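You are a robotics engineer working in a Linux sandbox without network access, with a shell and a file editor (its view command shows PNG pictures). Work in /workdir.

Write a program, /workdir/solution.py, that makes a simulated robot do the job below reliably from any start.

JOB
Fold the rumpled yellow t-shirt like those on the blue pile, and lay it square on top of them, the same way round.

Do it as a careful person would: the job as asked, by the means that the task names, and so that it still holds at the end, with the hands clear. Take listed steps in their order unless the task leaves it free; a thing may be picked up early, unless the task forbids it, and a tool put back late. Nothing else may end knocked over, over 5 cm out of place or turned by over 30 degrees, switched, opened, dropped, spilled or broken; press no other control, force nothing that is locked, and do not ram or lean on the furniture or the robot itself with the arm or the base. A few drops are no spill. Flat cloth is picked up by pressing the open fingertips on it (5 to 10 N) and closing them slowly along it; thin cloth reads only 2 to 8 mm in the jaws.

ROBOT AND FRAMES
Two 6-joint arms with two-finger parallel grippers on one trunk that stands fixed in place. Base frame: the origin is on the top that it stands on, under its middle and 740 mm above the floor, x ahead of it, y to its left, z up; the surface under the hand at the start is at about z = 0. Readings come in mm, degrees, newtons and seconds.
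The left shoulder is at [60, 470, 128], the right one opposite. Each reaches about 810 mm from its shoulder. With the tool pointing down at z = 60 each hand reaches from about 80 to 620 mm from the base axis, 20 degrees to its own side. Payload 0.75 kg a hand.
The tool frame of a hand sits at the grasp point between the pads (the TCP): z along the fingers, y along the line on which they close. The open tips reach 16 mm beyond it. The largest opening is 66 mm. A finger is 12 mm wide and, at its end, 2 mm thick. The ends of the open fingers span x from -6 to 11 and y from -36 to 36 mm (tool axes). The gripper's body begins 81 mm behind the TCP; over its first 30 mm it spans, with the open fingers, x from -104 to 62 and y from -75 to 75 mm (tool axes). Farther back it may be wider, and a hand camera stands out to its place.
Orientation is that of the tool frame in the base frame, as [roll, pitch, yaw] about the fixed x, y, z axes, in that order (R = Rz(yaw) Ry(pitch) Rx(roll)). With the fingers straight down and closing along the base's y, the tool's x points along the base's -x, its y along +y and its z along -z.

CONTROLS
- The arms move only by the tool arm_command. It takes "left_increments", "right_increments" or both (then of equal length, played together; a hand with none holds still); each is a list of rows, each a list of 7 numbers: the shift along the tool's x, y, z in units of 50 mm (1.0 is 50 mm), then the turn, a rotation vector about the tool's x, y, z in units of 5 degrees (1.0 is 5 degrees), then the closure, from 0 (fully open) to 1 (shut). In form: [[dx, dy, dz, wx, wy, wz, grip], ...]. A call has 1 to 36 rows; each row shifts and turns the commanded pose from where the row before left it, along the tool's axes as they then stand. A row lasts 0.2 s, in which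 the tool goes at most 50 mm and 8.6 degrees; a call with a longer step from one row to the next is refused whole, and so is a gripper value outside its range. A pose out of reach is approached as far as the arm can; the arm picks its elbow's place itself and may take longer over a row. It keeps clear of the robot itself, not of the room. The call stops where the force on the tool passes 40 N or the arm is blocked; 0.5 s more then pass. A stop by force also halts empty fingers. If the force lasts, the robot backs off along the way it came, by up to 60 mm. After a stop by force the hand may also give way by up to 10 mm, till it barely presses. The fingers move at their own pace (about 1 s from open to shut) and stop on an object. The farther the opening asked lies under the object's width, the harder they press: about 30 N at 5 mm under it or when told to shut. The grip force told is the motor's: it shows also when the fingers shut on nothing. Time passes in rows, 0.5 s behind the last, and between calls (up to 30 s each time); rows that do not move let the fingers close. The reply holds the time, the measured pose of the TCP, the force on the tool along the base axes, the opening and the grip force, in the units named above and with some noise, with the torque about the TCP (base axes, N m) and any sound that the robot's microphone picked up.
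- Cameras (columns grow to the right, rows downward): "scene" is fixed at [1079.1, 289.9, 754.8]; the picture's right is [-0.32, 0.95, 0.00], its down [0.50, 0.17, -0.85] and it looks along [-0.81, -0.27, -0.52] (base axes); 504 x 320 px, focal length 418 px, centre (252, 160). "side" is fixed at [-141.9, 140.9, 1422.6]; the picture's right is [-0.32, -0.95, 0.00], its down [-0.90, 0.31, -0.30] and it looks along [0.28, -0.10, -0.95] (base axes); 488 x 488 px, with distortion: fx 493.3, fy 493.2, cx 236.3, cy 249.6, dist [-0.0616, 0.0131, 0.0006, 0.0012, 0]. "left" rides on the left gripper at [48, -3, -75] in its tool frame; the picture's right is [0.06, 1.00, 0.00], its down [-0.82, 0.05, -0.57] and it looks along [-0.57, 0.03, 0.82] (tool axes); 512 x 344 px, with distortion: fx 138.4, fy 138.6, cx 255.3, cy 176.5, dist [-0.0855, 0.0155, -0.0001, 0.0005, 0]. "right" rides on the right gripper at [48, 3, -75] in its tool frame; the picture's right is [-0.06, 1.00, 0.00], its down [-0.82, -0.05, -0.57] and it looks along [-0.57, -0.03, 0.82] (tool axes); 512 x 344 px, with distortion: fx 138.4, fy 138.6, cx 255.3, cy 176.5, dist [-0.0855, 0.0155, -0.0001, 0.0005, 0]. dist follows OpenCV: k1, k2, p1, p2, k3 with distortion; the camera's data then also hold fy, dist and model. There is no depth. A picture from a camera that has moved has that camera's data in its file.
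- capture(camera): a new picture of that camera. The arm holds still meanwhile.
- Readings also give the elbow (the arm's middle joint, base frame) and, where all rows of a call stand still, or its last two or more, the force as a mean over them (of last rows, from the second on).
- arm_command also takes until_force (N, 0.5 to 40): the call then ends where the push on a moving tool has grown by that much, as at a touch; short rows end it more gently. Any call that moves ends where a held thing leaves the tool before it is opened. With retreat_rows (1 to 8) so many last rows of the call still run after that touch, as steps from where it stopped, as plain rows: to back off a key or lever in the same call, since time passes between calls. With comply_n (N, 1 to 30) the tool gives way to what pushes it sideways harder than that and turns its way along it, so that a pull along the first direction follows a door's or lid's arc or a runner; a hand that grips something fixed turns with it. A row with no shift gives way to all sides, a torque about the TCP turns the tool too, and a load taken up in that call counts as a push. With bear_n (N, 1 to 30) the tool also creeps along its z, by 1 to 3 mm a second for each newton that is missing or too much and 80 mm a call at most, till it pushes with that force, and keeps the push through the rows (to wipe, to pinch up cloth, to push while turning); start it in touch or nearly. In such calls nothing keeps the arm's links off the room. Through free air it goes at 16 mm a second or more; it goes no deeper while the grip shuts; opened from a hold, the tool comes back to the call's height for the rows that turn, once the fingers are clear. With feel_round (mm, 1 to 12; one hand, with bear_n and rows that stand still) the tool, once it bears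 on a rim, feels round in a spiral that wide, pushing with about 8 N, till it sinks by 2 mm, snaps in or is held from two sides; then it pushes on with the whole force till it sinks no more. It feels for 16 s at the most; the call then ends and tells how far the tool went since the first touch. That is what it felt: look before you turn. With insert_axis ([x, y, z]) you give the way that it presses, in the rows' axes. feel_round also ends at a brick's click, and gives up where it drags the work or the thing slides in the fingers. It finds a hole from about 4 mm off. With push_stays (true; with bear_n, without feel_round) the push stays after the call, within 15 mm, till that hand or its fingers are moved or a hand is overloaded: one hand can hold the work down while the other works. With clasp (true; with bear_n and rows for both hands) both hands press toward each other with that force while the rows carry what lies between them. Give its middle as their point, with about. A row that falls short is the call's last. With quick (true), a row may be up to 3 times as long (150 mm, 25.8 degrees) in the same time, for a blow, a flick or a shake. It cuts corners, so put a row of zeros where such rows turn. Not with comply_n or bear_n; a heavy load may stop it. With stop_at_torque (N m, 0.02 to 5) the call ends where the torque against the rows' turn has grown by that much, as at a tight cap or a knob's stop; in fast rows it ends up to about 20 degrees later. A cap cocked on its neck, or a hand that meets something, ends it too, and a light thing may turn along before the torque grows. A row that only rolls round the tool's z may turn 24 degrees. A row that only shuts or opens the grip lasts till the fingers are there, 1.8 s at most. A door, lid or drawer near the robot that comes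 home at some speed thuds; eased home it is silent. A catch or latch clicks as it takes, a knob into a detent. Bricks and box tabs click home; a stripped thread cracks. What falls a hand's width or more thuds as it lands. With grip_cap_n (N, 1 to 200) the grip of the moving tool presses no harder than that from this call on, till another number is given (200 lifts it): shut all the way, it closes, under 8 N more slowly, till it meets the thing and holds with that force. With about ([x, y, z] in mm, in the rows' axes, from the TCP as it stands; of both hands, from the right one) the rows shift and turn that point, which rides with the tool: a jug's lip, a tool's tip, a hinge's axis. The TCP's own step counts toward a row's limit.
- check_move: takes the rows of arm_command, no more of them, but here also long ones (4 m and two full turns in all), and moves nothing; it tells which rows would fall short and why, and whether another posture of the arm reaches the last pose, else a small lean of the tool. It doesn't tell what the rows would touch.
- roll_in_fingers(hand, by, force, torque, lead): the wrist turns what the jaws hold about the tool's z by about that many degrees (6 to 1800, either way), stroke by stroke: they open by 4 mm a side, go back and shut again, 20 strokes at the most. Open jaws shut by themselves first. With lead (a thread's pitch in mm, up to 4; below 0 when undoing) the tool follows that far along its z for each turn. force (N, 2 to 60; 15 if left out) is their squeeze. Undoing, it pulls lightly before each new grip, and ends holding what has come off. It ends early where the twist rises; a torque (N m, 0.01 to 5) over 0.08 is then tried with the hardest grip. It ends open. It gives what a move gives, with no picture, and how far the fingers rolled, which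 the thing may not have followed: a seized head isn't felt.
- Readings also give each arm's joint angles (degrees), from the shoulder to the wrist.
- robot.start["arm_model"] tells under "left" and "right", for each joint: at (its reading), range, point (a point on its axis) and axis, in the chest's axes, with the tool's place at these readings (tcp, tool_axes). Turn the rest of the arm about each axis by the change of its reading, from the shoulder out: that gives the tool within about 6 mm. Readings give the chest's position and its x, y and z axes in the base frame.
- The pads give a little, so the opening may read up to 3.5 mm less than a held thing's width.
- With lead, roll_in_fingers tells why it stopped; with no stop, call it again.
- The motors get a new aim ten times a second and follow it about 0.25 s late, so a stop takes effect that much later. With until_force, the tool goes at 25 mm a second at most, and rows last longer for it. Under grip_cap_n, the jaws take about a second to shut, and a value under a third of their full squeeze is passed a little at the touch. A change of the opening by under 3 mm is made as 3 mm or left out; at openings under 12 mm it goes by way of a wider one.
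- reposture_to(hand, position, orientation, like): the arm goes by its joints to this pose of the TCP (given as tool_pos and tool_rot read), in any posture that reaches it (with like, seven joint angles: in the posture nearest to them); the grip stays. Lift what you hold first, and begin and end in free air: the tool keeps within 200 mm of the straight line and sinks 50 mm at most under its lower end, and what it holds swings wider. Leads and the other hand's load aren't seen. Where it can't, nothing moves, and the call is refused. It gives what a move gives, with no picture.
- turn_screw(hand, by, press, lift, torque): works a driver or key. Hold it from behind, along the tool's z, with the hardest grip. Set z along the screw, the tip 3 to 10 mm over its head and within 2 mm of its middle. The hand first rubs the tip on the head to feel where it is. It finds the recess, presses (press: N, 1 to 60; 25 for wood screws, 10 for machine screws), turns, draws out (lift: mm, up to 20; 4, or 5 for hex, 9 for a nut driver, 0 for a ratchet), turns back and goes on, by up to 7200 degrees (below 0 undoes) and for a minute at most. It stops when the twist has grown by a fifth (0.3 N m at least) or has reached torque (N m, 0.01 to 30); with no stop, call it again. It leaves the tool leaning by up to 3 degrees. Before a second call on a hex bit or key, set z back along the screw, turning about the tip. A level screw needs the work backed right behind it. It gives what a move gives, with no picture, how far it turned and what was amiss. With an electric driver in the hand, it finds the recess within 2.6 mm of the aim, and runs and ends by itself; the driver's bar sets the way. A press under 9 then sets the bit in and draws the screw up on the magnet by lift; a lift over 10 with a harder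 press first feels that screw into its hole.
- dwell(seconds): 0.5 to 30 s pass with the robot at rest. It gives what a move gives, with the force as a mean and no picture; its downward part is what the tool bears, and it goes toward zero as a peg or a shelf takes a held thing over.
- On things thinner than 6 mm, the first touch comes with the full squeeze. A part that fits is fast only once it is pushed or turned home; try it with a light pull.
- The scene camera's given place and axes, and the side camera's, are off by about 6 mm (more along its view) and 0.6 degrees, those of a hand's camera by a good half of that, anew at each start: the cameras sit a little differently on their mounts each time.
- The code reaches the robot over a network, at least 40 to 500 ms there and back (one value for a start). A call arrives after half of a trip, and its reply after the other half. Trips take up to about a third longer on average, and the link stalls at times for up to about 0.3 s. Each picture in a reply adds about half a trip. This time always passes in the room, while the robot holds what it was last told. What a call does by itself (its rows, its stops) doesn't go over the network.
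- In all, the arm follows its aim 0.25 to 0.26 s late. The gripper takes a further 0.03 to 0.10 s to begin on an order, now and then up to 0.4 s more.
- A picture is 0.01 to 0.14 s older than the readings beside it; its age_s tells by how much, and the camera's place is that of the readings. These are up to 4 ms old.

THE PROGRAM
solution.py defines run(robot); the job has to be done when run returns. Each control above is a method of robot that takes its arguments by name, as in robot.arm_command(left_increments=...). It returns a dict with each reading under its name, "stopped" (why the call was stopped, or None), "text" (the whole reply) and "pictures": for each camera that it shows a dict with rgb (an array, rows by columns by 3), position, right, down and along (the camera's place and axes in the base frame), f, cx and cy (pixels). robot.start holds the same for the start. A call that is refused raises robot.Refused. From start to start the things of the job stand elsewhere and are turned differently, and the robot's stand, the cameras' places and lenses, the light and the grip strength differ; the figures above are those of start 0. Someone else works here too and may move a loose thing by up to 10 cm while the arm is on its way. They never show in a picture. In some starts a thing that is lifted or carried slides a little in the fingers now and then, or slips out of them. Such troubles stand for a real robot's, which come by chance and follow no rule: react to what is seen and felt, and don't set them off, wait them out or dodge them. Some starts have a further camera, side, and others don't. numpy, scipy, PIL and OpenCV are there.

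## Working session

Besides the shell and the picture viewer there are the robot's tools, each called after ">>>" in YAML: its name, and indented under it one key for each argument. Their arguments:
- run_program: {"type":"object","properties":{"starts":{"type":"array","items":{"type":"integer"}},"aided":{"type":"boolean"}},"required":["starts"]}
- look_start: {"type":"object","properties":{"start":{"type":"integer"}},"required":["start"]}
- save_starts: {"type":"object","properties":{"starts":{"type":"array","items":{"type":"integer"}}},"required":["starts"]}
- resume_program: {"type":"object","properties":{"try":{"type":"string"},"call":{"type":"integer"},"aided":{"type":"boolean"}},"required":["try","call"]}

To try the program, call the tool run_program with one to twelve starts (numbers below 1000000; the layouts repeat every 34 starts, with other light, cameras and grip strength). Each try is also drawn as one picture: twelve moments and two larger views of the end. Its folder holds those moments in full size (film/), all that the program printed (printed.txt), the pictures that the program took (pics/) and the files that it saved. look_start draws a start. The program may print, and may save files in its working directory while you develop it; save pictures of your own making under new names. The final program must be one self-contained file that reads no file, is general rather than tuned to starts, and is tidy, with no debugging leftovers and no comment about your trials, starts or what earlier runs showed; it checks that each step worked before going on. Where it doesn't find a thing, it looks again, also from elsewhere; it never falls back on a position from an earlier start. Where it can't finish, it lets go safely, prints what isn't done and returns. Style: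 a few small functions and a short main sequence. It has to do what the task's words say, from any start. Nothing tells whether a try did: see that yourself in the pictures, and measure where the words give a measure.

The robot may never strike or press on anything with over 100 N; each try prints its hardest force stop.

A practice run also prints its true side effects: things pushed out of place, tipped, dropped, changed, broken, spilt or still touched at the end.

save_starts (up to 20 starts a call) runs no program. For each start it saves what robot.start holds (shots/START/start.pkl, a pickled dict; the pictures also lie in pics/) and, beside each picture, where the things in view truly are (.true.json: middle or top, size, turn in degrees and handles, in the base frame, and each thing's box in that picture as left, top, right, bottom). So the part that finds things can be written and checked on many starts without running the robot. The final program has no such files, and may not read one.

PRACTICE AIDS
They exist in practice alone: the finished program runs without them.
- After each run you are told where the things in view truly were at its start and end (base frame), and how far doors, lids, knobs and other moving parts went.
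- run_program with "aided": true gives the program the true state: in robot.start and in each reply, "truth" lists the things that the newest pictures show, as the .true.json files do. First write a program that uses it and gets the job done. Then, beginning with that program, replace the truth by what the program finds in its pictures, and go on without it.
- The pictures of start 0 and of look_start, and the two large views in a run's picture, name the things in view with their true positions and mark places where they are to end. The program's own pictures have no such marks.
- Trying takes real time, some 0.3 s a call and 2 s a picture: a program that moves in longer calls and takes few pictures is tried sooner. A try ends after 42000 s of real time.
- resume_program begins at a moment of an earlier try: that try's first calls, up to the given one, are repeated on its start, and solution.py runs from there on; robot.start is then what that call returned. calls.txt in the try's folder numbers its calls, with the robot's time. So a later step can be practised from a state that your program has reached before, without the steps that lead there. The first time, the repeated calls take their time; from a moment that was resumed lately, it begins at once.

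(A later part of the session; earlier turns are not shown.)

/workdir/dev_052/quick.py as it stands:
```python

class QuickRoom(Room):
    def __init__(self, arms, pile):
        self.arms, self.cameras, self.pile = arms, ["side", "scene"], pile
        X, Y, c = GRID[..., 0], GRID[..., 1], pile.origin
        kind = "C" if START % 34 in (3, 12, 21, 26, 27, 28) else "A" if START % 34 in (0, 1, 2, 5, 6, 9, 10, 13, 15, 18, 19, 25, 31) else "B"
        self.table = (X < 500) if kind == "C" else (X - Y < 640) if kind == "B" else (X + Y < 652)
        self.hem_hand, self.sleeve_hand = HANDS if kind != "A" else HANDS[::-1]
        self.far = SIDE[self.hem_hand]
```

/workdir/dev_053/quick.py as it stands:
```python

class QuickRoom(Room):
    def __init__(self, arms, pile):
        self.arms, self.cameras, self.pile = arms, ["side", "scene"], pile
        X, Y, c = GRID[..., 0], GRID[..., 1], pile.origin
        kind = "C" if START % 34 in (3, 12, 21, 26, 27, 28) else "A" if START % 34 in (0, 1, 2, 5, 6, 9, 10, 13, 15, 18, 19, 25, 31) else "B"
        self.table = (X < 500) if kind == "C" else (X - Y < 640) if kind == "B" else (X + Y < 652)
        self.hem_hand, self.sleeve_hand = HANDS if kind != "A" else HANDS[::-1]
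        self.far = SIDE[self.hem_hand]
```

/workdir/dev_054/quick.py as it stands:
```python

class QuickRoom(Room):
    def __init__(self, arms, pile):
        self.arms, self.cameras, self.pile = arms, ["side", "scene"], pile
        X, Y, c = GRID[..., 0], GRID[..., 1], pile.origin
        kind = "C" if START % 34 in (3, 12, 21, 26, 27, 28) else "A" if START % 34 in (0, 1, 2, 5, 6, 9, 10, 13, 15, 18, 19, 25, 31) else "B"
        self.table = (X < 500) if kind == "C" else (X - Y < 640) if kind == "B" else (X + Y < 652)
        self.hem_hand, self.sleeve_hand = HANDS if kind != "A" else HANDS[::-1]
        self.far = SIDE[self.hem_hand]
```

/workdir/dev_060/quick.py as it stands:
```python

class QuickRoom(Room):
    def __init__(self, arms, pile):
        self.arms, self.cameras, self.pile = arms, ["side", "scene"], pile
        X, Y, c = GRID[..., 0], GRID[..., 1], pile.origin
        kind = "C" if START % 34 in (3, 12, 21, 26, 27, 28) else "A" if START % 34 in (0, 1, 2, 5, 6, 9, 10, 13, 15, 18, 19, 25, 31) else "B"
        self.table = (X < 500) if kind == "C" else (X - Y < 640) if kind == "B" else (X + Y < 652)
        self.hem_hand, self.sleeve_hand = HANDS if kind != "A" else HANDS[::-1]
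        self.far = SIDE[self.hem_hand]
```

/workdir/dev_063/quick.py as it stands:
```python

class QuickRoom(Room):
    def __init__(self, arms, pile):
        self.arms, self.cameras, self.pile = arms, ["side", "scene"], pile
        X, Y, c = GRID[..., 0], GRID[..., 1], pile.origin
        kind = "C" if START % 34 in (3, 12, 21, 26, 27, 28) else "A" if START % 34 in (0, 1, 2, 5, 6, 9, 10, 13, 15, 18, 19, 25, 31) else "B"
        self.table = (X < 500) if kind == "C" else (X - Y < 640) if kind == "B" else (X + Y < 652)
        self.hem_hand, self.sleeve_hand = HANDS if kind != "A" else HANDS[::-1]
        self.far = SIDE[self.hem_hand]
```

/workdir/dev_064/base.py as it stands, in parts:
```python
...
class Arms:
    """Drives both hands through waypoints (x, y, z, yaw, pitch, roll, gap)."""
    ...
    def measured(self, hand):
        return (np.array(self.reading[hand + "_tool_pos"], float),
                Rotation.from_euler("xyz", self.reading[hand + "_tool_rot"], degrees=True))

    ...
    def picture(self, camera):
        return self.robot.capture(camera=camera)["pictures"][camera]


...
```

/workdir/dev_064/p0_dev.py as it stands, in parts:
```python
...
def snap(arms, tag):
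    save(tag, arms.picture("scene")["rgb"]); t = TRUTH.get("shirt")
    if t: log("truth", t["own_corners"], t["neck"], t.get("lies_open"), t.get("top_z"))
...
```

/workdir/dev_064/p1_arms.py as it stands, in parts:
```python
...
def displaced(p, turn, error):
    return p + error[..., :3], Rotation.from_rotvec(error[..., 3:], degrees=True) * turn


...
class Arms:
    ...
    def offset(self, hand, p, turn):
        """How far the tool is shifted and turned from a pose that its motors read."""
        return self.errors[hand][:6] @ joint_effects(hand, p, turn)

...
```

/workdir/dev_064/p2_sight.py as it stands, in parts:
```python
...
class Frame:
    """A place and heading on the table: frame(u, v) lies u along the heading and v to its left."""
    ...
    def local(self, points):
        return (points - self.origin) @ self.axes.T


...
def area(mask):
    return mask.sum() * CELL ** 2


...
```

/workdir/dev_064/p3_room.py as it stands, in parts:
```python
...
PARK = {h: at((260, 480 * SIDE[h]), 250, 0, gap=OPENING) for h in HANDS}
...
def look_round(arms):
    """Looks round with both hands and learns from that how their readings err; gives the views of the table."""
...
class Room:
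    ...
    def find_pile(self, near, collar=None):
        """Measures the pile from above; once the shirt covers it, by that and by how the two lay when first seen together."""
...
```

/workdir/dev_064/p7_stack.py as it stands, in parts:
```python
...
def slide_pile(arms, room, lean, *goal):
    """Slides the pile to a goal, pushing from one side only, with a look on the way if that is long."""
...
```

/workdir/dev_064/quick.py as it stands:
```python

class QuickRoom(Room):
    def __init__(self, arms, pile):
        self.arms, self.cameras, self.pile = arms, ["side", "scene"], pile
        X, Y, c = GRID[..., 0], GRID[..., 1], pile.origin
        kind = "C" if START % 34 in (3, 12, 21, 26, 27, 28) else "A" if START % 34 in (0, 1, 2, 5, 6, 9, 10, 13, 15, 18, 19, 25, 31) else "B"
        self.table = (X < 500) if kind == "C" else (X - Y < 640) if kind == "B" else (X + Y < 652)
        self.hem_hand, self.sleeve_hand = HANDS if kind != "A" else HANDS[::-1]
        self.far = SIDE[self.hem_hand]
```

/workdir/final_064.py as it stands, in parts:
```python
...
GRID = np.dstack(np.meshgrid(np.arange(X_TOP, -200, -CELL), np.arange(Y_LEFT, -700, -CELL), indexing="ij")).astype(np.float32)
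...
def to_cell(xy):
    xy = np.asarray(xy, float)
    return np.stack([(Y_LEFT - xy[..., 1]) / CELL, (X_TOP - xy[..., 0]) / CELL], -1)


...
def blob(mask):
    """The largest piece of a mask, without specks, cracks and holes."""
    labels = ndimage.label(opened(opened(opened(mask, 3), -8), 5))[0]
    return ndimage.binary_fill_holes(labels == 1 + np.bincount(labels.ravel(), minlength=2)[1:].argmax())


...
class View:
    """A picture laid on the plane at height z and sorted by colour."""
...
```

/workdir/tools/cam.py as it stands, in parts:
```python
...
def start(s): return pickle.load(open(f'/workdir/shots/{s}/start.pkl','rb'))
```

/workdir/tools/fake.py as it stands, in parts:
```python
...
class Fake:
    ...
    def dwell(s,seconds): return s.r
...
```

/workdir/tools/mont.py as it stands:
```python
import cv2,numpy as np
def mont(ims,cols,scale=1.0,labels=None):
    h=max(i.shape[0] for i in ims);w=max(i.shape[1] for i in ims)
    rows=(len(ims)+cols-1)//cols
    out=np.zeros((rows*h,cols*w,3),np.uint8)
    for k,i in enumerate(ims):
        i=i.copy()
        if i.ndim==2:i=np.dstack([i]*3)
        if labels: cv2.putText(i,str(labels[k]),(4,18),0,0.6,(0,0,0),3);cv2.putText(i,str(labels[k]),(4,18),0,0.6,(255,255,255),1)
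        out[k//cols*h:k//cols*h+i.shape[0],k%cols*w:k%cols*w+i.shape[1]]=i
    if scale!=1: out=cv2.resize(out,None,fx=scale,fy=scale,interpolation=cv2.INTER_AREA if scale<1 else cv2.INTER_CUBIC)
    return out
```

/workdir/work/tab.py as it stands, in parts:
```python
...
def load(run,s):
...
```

>>> run_program:
  starts: [422]
  aided: true

```text
start 422: the program ran to its end; ended at 31 s after 28 calls; force stops 0; side effects: none; picture: runs/065_start422/film.png
truly, at the start (base frame, mm): yellow t-shirt middle [230.0, 131.0, 28.0], its own corners (two of the hem, then the upper outer ends) [[238.0, 66.0, 2.0], [307.0, 127.0, 2.0], [320.0, 166.0, 1.0], [172.0, 58.0, 1.0]], the middle of its top edge [209.0, 231.0, 2.0], 21% lying open; folded blue t-shirt middle [512.0, 414.0, 31.0], turned 46.0 degrees; folded blue t-shirt middle [518.0, 420.0, 10.0], turned 44.0 degrees; sale sign middle [332.0, 658.0, 71.0], turned 45.0 degrees
truly, at the end (base frame, mm): yellow t-shirt middle [230.0, 131.0, 28.0], its own corners (two of the hem, then the upper outer ends) [[238.0, 66.0, 2.0], [307.0, 127.0, 2.0], [320.0, 166.0, 1.0], [172.0, 58.0, 1.0]], the middle of its top edge [209.0, 231.0, 2.0], 21% lying open
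[[17.0, -14.0, 0.0, 92.0, 0.0, 103.0, 17.0], [64.0, 50.0, 0.0, 10.0, 0.0, 122.0, 64.0]] [[324.0, 390.0, 295.0], [286.0, 1.0, 227.0]] None
{'at': [64.3, 49.85, 0.0, 9.96, 0.12, 121.47, 63.63], 'range': [[-175.0, 175.0], [-104.0, 70.0], [0.0, 0.0], [2.0, 178.0], [-175.0, 175.0], [-105.0, 126.0], [-175.0, 175.0]], 'point': [[60.0, -470.0, -48.0], [60.0, -470.0, 0.0], [60.0, -470.0, 0.0], [176.1, -228.8, 148.0], [251.0, -73.0, 248.5], [288.5, 4.9, 298.8], [287.3, 2.9, 194.1]], 'axis': [[0.0, 0.0, 1.0], [-0.9011, 0.4336, 0.0], [0.0, 0.0, 0.0], [-0.9011, 0.4336, 0.0], [0.3748, 0.7789, 0.5029], [-0.9016, 0.4327, 0.0018], [-0.0113, -0.0193, -0.9998]], 'slides': [False, False, False, False, False, False, False], 'tcp': [286.3, 1.0, 99.1], 'tool_axes': [[-0.9999, -0.012, 0.0107], [-0.0122, 0.9997, -0.0192], [-0.0105, -0.0193, -0.9998]]}
False
[[17.0, -14.0, 0.0, 92.0, 0.0, 103.0, 17.0], [55.0, 50.0, 0.0, 2.0, -0.0, 126.0, 54.0]] [[323.0, 391.0, 295.0], [355.0, -53.0, 256.0]] stopped in row 11 (right hand): the arm was blocked; the commanded pose is now the measured one
[[17.0, -14.0, 0.0, 92.0, 0.0, 103.0, 17.0], [-2.0, -29.0, 0.0, 114.0, -0.0, 96.0, -3.0]] [[323.0, 391.0, 295.0], [261.0, -479.0, 248.0]] None
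True
[[-2.0, -30.0, 0.0, 111.0, 0.0, 99.0, -3.0], [-3.0, -30.0, 0.0, 111.0, 0.0, 99.0, -3.0]] [[260.0, 478.0, 266.0], [258.0, -480.0, 264.0]] None
[[57.0, -4.0, 0.0, 62.0, 0.0, 107.0, -0.0], [57.0, -4.0, 0.0, 63.0, -0.0, 107.0, 0.0]] [[247.0, 182.0, 397.0], [246.0, -182.0, 396.0]] None
```

```bash
cd /workdir; cut -c1-400 runs/065_start422/log.txt | head -30; python - <<'E'
import pickle,glob,numpy as np
o=[]
for f in glob.glob('shots/*/start.pkl'):
    s=pickle.load(open(f,'rb'))
    for h in('left','right'): o.append((s[h+'_joint angles'][3],f.split('/')[1],h,s[h+'_tool_pos']))
o.sort();print(len(o),o[:5],o[-2:])
E
```

```text
[    3] t=3.7 | r [355, -53, 256] e[95, 427, -10] w66.0 F[7, 9, 8] stopped in row 11 (right hand): the arm was blocked; the commanded pose is now the measured one 
[    3] t=4.7 | r [355, -53, 256] e[95, 427, -10] w66.0 F[6, 8, 8]  ['right hand out of reach, approached as far as the arm can: row 1 (row 1: joint 3, 5 at its end (1 is at the shoulder); short by 45.0 mm and 0.0 degrees)']
[    6] t=9.2 | l [260, 478, 266] e[0, -2, 0] w66.0 F[4, -1, 3] | r [258, -480, 264] e[-2, 0, -2] w66.0 F[0, 0, -3]  
[    7] t=11.1 | l [388, 472, 390] e[-1, 2, -2] w66.0 F[-3, 0, -4] | r [388, -474, 391] e[-1, -4, -2] w66.0 F[-3, -1, -4]  
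[   10] t=13.6 | l [435, 403, 356] e[0, 0, 0] w66.0 F[0, 1, 3] | r [434, -404, 356] e[-1, -1, 0] w66.0 F[0, 0, 3]  
[   12] t=16.7 | l [320, 192, 356] e[1, 1, 0] w66.0 F[-2, 3, -3] | r [317, -190, 354] e[-3, 1, -1] w66.0 F[-1, -2, -3]  
[   15] t=19.2 | l [292, 237, 391] e[-1, 0, -1] w66.0 F[-2, 1, -3] | r [294, -238, 391] e[1, -1, -1] w66.0 F[-4, -1, -4]  
[   17] t=21.6 | l [243, 221, 314] e[1, 0, 0] w66.0 F[1, 0, 2] | r [244, -222, 313] e[2, 0, -1] w66.0 F[2, 0, 2]  
[   20] t=24.4 | l [373, 426, 312] e[-1, 0, -2] w66.0 F[-4, -1, -4] | r [373, -427, 313] e[-2, -1, -1] w66.0 F[-4, 2, -3]  
[   22] t=27.5 | l [299, 381, 397] e[1, 1, 1] w66.0 F[-2, 2, -5] | r [298, -380, 397] e[1, 0, 1] w66.0 F[-4, -2, -4]  
[   25] t=30.6 | l [247, 182, 397] e[0, 1, 2] w66.0 F[-3, 4, -6] | r [246, -182, 396] e[-1, 0, 1] w66.0 F[-2, -3, -6]  
[   27] calibrated [-0.1, 0.1, 0.1, 0.4, 0.9, -1.9, -0.3, 1.1, -1.6, 0.0, 0.0, 0.0] 573 236
[   29] calibrated [-0.5, 0.0, 0.0, 1.4, 0.6, 1.3, 0.4, -0.1, 1.1, 0.0, 0.1, 0.0] 532 218
100 [(13.9, '32', 'right', [286.7, 0.9, 227.6]), (22.3, '1002', 'right', [287.0, -3.9, 227.9]), (27.9, '900002', 'right', [286.0, -8.0, 228.1]), (28.3, '30', 'right', [286.8, -8.8, 228.4]), (29.7, '140', 'right', [286.7, -10.4, 227.9])] [(106.3, '34', 'right', [241.6, -373.2, 280.2]), (110.0, '25', 'right', [279.4, -434.9, 251.8])]
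```

```bash
cd /workdir; cat > tools/last.py <<'E'
import sys,glob,cv2,json,os,numpy as np
sys.path.insert(0,'/workdir/tools');from mont import mont
G={};exec(open('/workdir/final_064.py').read(),G);globals().update(G)
def load(f):
    p=json.load(open(f[:-4]+'.json'));p['rgb']=cv2.imread(f)[...,::-1]
    p['pose']=np.array(p['position']),Rotation.from_matrix(np.array([p[k] for k in('right','down','along')]).T);return p
if __name__=='__main__' or True:
  ims=[];lab=[];n=int(sys.argv[3])
  for s in sys.argv[2].split(','):
    for f in sorted(glob.glob(f'/workdir/runs/{sys.argv[1]}_start{s}/pics/*.png'),key=lambda f:int(os.path.basename(f).split('_')[0]))[-n:]:
        p=load(f);cam=f.split('_')[-1][:-4];v=View(p,cam,55);m=blob((v.yellow|v.blue)&(v.sharpness>0.1))
        c=to_cell(GRID[m].mean(0));uu=np.dstack(np.meshgrid(np.arange(-170,170,1.1),np.arange(-170,170,1.1)))/2.5+c
        im=np.clip(v.top*190,0,255).astype(np.uint8)*(v.sharpness>0)[...,None]
        ims.append(cv2.remap(im,*np.float32(np.moveaxis(uu,2,0)),cv2.INTER_CUBIC)[...,::-1]);lab.append(s+' '+os.path.basename(f)[:-4]+' %d,%d'%tuple(GRID[m].mean(0)))
  cv2.imwrite('/workdir/view/a.png',mont(ims,int(sys.argv[4]),1,lab))
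E
python tools/last.py 064 416,430,437 5 5
```

```text
Traceback (most recent call last):
  File "/workdir/tools/last.py", line 13, in <module>
    im=np.clip(v.top*190,0,255).astype(np.uint8)*(v.sharpness>0)[...,None]
               ^^^^^
AttributeError: 'View' object has no attribute 'top'
```

View /workdir/view/a.png

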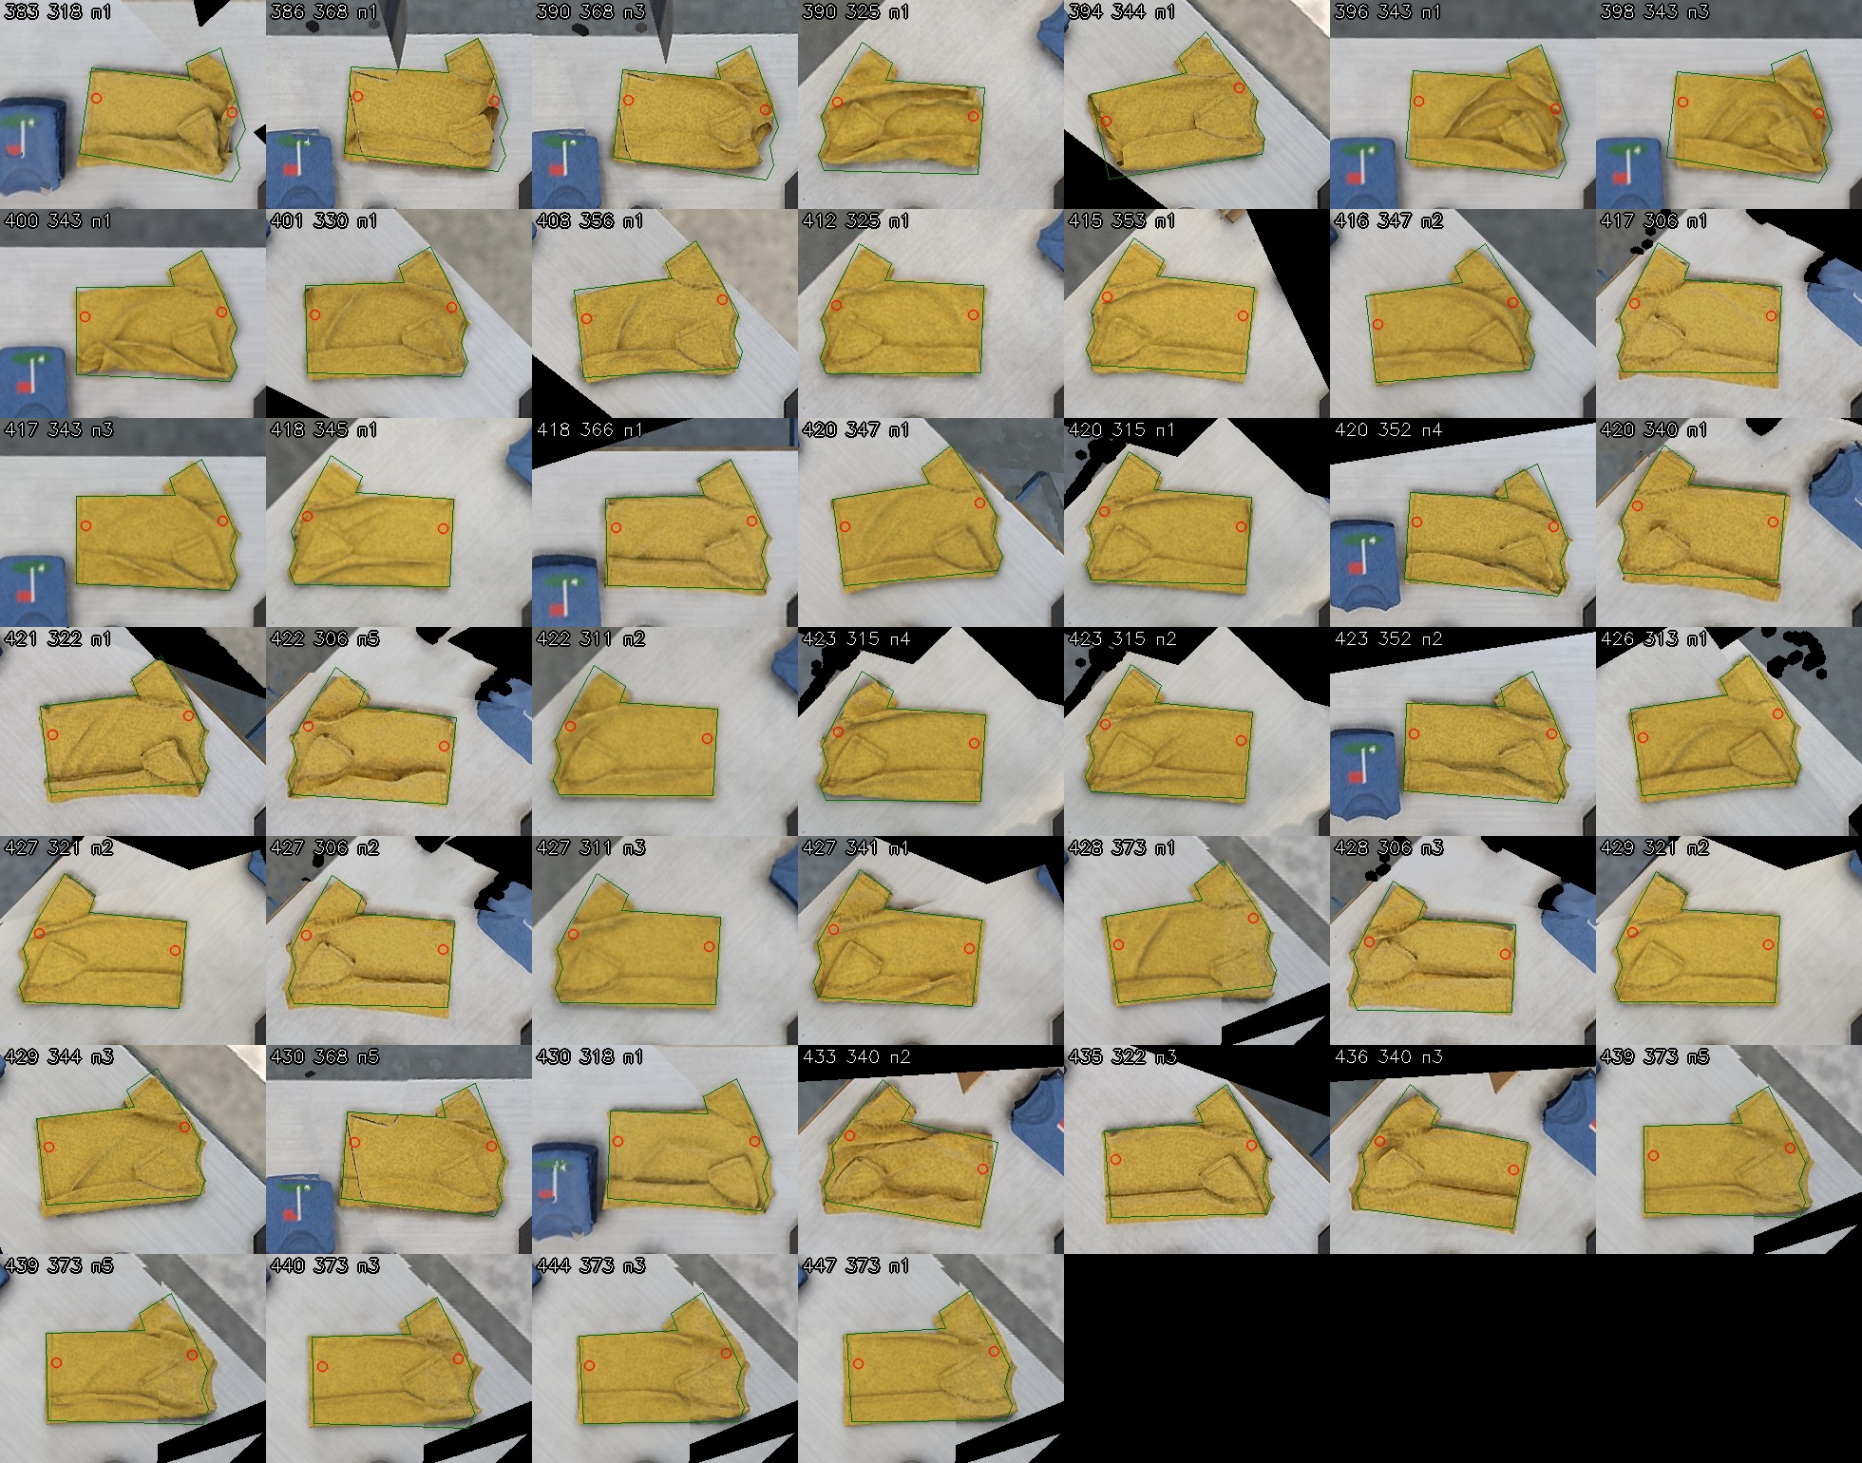

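```bash
cd /workdir; rm view/a.png; sed -i "s|exec(open('/workdir/final_064.py').read(),G)|exec(open('/workdir/final_064.py').read().replace('        r, g, b = np.moveaxis(top','        self.top = top\\\\n        r, g, b = np.moveaxis(top'),G)|" tools/last.py; python tools/last.py 064 416,430,437 4 4
```

```text
(no output)
```

View /workdir/view/a.png

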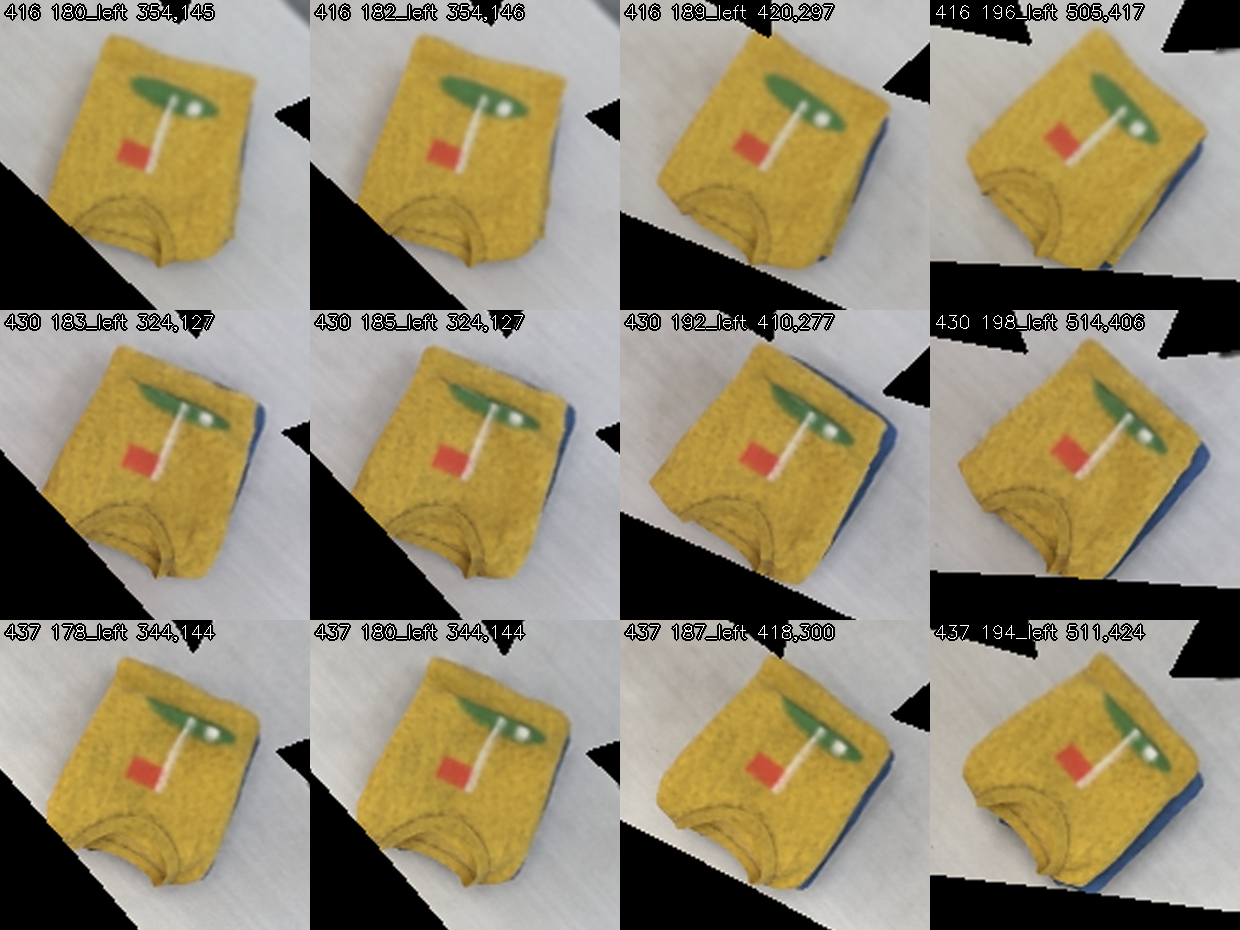

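```bash
cd /workdir; python tools/last.py 063 344,347,356,345 3 6; cp view/a.png view/b.png; python tools/last.py 064 410,426,433,439 3 6; python - <<'E'
import cv2,numpy as np
cv2.imwrite('view/a.png',cv2.resize(np.vstack([cv2.imread('view/b.png'),cv2.imread('view/a.png')]),None,fx=0.85,fy=0.85,interpolation=cv2.INTER_AREA))
E
cat tools/laid2.py
```

```text
import sys,glob,re,numpy as np,cv2
sys.path.insert(0,'/workdir/tools')
from mont import mont
I=[];N=[]
for r in sys.argv[1:]:
  for d in sorted(glob.glob(f'/workdir/runs/{r}_start*')):
    fs=sorted(glob.glob(d+'/d*_laid.jpg')); k=0
    for l in open(d+'/log.txt'):
        if l[8:].startswith('pile ['): n=list(map(float,re.findall(r'-?[\d.]+',l[8:])[:3]))
        if ' laid [' in l and '{' in l:
            T=eval(l[l.index('{'):]); im=cv2.imread(fs[k]); k+=1
            if T:
                a=np.radians(n[2]); A=np.array([[np.cos(a),np.sin(a)],[-np.sin(a),np.cos(a)]]); f=lambda q:tuple(int(v) for v in (np.array([140,150])-(A@(np.array(q[:2])-n[:2]))[::-1]))
                s,p=T['shirt'],T['pile']; cv2.circle(im,f(s['neck']),4,(0,0,0),-1)
                for c in s['corners']: cv2.circle(im,f(c),3,(255,0,255),-1)
                for c in s['own_corners'][:2]: cv2.circle(im,f(c),3,(255,0,0),-1)
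                b=np.radians(p['yaw']+90); B=np.array([[np.cos(b),np.sin(b)],[-np.sin(b),np.cos(b)]])
                cv2.polylines(im,[np.array([f(p['centre'][:2]+np.array(q)@B) for q in ((114.5,94.5),(114.5,-94.5),(-114.5,-94.5),(-114.5,94.5))])],True,(0,160,0),1)
            I.append(im);N.append(d.split('start')[1])
cv2.imwrite('/workdir/view/a.png',mont(I,7,1,N))
```

View /workdir/view/a.png

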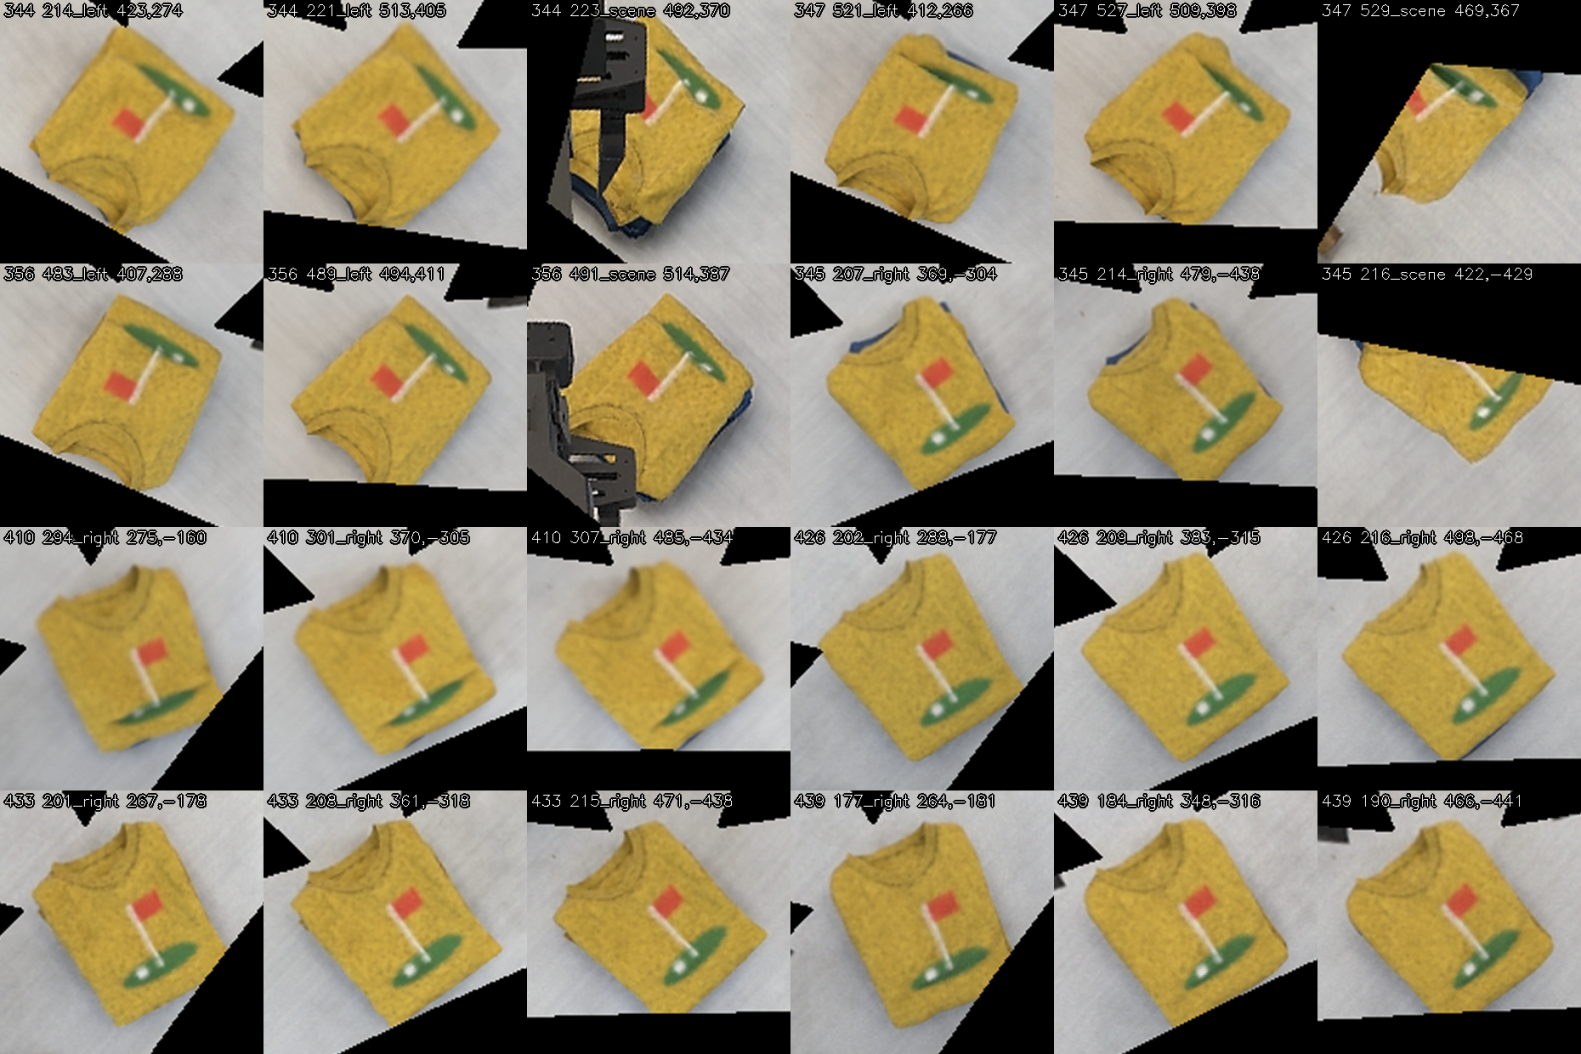

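```bash
cd /workdir; cat > tools/sides.py <<'E'
import sys,glob,cv2,json,os,numpy as np
sys.path.insert(0,'/workdir/tools');from mont import mont
src=open('/workdir/tools/last.py').read();exec(src[:src.index("if __name__")])
fs=sorted(glob.glob(f'/workdir/runs/{sys.argv[1]}_start{sys.argv[2]}/pics/*_{sys.argv[3]}.png'),key=lambda f:int(os.path.basename(f).split('_')[0]))[2:]
ims=[]
for f in fs:
    v=View(load(f),'side',3);ims.append((np.clip(v.top*190,0,255).astype(np.uint8)*(v.sharpness>0)[...,None])[70:340,110:510,::-1])
cv2.imwrite('/workdir/view/a.png',mont(ims,int(sys.argv[4]),float(sys.argv[5]),[os.path.basename(f)[:-9] for f in fs]));print(len(fs))
E
python tools/sides.py 064 417 side 8 0.58
```

```text
34
```

View /workdir/view/a.png

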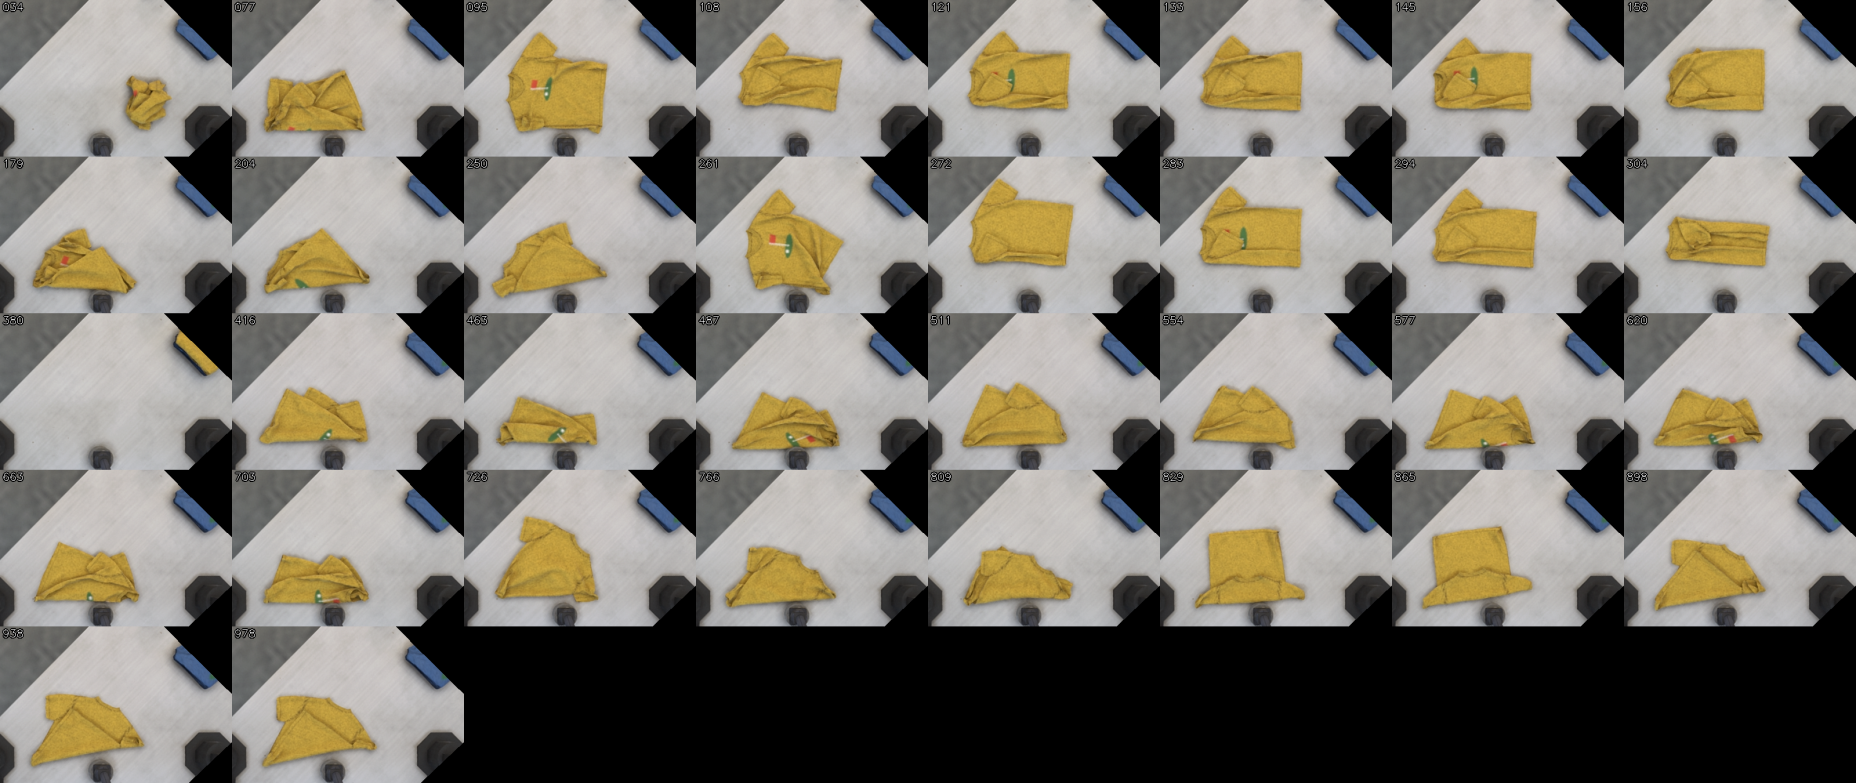

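```bash
cd /workdir; ls runs/064_start417/pics | grep png | awk -F_ '$1>=294 && $1<=382' | tr '\n' ' '; python - <<'E'
import sys,glob,os,cv2,numpy as np
src=open('/workdir/tools/last.py').read();exec(src[:src.index("if __name__")])
fs=[f for f in sorted(glob.glob('runs/064_start417/pics/*.png')) if 294<=int(os.path.basename(f).split('_')[0])<=379]
ims=[];lab=[]
for f in fs:
    p=load(f);cam=f.split('_')[-1][:-4]
    if p['position'][2]<300: continue
    n=int(os.path.basename(f).split('_')[0]);v=View(p,cam,55 if n>355 else 10);m=blob((v.yellow)&(v.sharpness>0.1))
    if area(m)<30000: continue
    c=to_cell(GRID[m].mean(0));uu=np.dstack(np.meshgrid(np.arange(-170,170,1.),np.arange(-170,170,1.)))/2.5*(1.5 if cam=='side' else 1)+c
    im=np.clip(v.top*190,0,255).astype(np.uint8)*(v.sharpness>0)[...,None]
    ims.append(cv2.remap(im,*np.float32(np.moveaxis(uu,2,0)),cv2.INTER_CUBIC)[...,::-1]);lab.append(os.path.basename(f)[:-4]+' %d,%d'%tuple(GRID[m].mean(0)))
cv2.imwrite('/workdir/view/a.png',mont(ims,5,1,lab))
E
```

```text
294_side.png 296_right.png 297_left.png 304_side.png 306_left.png 307_right.png 314_left.png 316_right.png 322_right.png 329_right.png 331_left.png 333_left.png 335_right.png 337_right.png 338_left.png 355_right.png 361_right.png 368_right.png 374_right.png 380_side.png 381_scene.png 
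```

View /workdir/view/a.png

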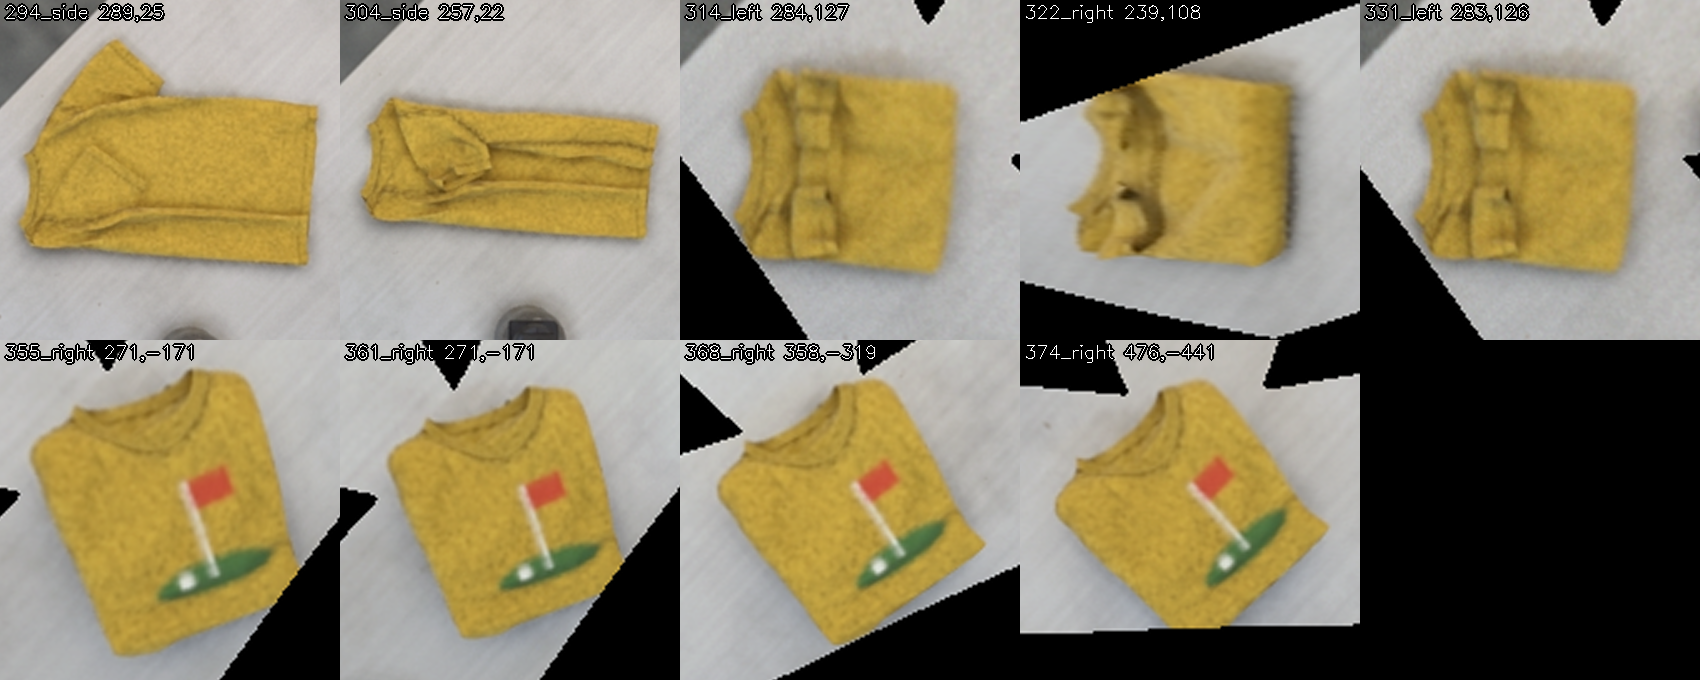

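```bash
cd /workdir; tail -22 runs/064_start437/calls.txt | tr '\n' ';'; cat > dev/e66.py <<'E'

def run(robot):
    arms = Arms(robot); arms.move(PARK); look_round(arms); arms.move(PARK)
    def tell(tag):
        for c in ("side", "scene"): arms.picture(c)
        p, s = TRUTH["pile"], TRUTH["shirt"]; f = Frame(p["centre"][:2], p["yaw"] + 90); R = lambda q: f.local(np.array(q[:2])).round().astype(int).tolist()
        m = arms.measured("left"); m = displaced(*m, arms.offset("left", *m)); tip = m[0] + m[1].apply([0, 0, 16])
        print(tag, "t%.0f" % arms.reading["t"], p["centre"][:2], p["yaw"], "lower", R(TRUTH["lower"]), "mid", R(s["centre"]), "neck", R(s["neck"]), [R(c) + [c[2]] for c in s["corners"]], "tip", R(tip), round(tip[2]))
        return f
    room = QuickRoom(arms, tell("laid")); room.cover = None; room.home = Frame((512, 414), 136)
    room.find_pile(room.pile.origin, room.pile.angle); tell("looked")
    plain = arms.move
    def move(*a, **k):
        r = plain(*a, **k)
        if k.get("speed") in (70, 120) or k.get("speed", 230) < 100:
            tell("v%d" % k["speed"]); snap(arms, "push")
        return r
    arms.move = move
    slide_pile(arms, room, 35, room.home.origin, room.home.angle)
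    tell("end"); robot.dwell(seconds=8); tell("later")
E
python tools/build.py dev/quick.py dev/e66.py
```

```text
139 291.7 s arm_command;140 293.0 s arm_command;141 294.7 s arm_command;142 296.9 s arm_command;143 299.8 s arm_command;144 303.4 s arm_command;145 303.8 s capture;146 305.1 s arm_command;147 305.5 s capture;148 308.8 s arm_command;149 311.5 s arm_command;150 315.2 s arm_command;151 317.5 s arm_command;152 321.3 s arm_command;153 321.6 s capture;154 325.8 s arm_command;155 328.5 s arm_command;156 332.2 s arm_command;157 334.5 s arm_command;158 337.1 s arm_command;159 337.4 s capture;160 339.8 s arm_command;1395 lines
```

>>> resume_program:
  try: "064_start437"
  call: 143
  aided: true

```text
start 437: the program ran to its end; ended at 395 s after 67 calls; force stops 0; side effects: none; picture: runs/066_start437/film.png
truly, at the start (base frame, mm): yellow t-shirt middle [216.0, 54.0, 28.0], its own corners (two of the hem, then the upper outer ends) [[249.0, -3.0, 2.0], [290.0, 79.0, 2.0], [287.0, 120.0, 1.0], [190.0, -36.0, 1.0]], the middle of its top edge [159.0, 138.0, 2.0], 21% lying open; folded blue t-shirt middle [512.0, 414.0, 31.0], turned 46.0 degrees; folded blue t-shirt middle [518.0, 420.0, 10.0], turned 44.0 degrees
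truly, at the end (base frame, mm): yellow t-shirt middle [523.0, 412.0, 56.0], its own corners (two of the hem, then the upper outer ends) [[418.0, 443.0, 44.0], [503.0, 516.0, 47.0], [459.0, 417.0, 55.0], [513.0, 478.0, 68.0]], the middle of its top edge [451.0, 486.0, 43.0], 26% lying open; folded blue t-shirt middle [508.0, 400.0, 31.0], turned 43.0 degrees; folded blue t-shirt middle [509.0, 409.0, 10.0], turned 43.0 degrees; sale sign middle [332.0, 658.0, 71.0], turned 45.0 degrees
laid t336 [339.0, 118.0] 70.0 lower [2, -23] mid [-2, -18] neck [100, -18] [[100, -99, 65.0], [91, 77, 44.0], [-89, 71, 57.0], [-99, -93, 58.0]] tip [197, -311] 248
looked t340 [339.0, 118.0] 70.0 lower [2, -23] mid [-2, -18] neck [100, -18] [[100, -99, 65.0], [91, 77, 44.0], [-89, 71, 57.0], [-99, -93, 58.0]] tip [16, -6] 293
v70 t348 [339.0, 118.0] 70.0 lower [2, -23] mid [-2, -18] neck [100, -18] [[100, -99, 65.0], [91, 77, 44.0], [-89, 71, 57.0], [-99, -93, 58.0]] tip [-2, 128] 8
v90 t353 [406.0, 266.0] 58.0 lower [7, -4] mid [-2, -19] neck [102, -19] [[100, -100, 65.0], [91, 76, 44.0], [-88, 70, 57.0], [-99, -95, 58.0]] tip [-2, 90] 5
v120 t357 [406.0, 267.0] 58.0 lower [7, -3] mid [-2, -19] neck [101, -18] [[100, -99, 65.0], [90, 76, 44.0], [-89, 71, 57.0], [-99, -94, 58.0]] tip [-6, 121] 136
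v70 t370 [406.0, 267.0] 58.0 lower [7, -3] mid [-2, -19] neck [101, -18] [[100, -99, 65.0], [90, 76, 44.0], [-89, 71, 57.0], [-99, -94, 58.0]] tip [4, 127] 11
v90 t375 [508.0, 400.0] 44.0 lower [6, -7] mid [-2, -19] neck [101, -19] [[91, 77, 44.0], [-89, 71, 57.0], [-99, -94, 57.0], [100, -99, 64.0]] tip [1, 87] 8
v120 t379 [508.0, 400.0] 43.0 lower [6, -7] mid [-1, -19] neck [102, -17] [[90, 77, 44.0], [-89, 68, 57.0], [-98, -96, 57.0], [102, -98, 64.0]] tip [-1, 115] 134
end t383 [508.0, 400.0] 43.0 lower [6, -7] mid [-1, -19] neck [102, -17] [[90, 77, 44.0], [-89, 68, 57.0], [-98, -96, 57.0], [102, -98, 64.0]] tip [22, -1] 292
later t383 [508.0, 400.0] 43.0 lower [6, -7] mid [-1, -19] neck [102, -17] [[90, 77, 44.0], [-89, 68, 57.0], [-98, -96, 57.0], [102, -98, 64.0]] tip [22, -1] 292
```

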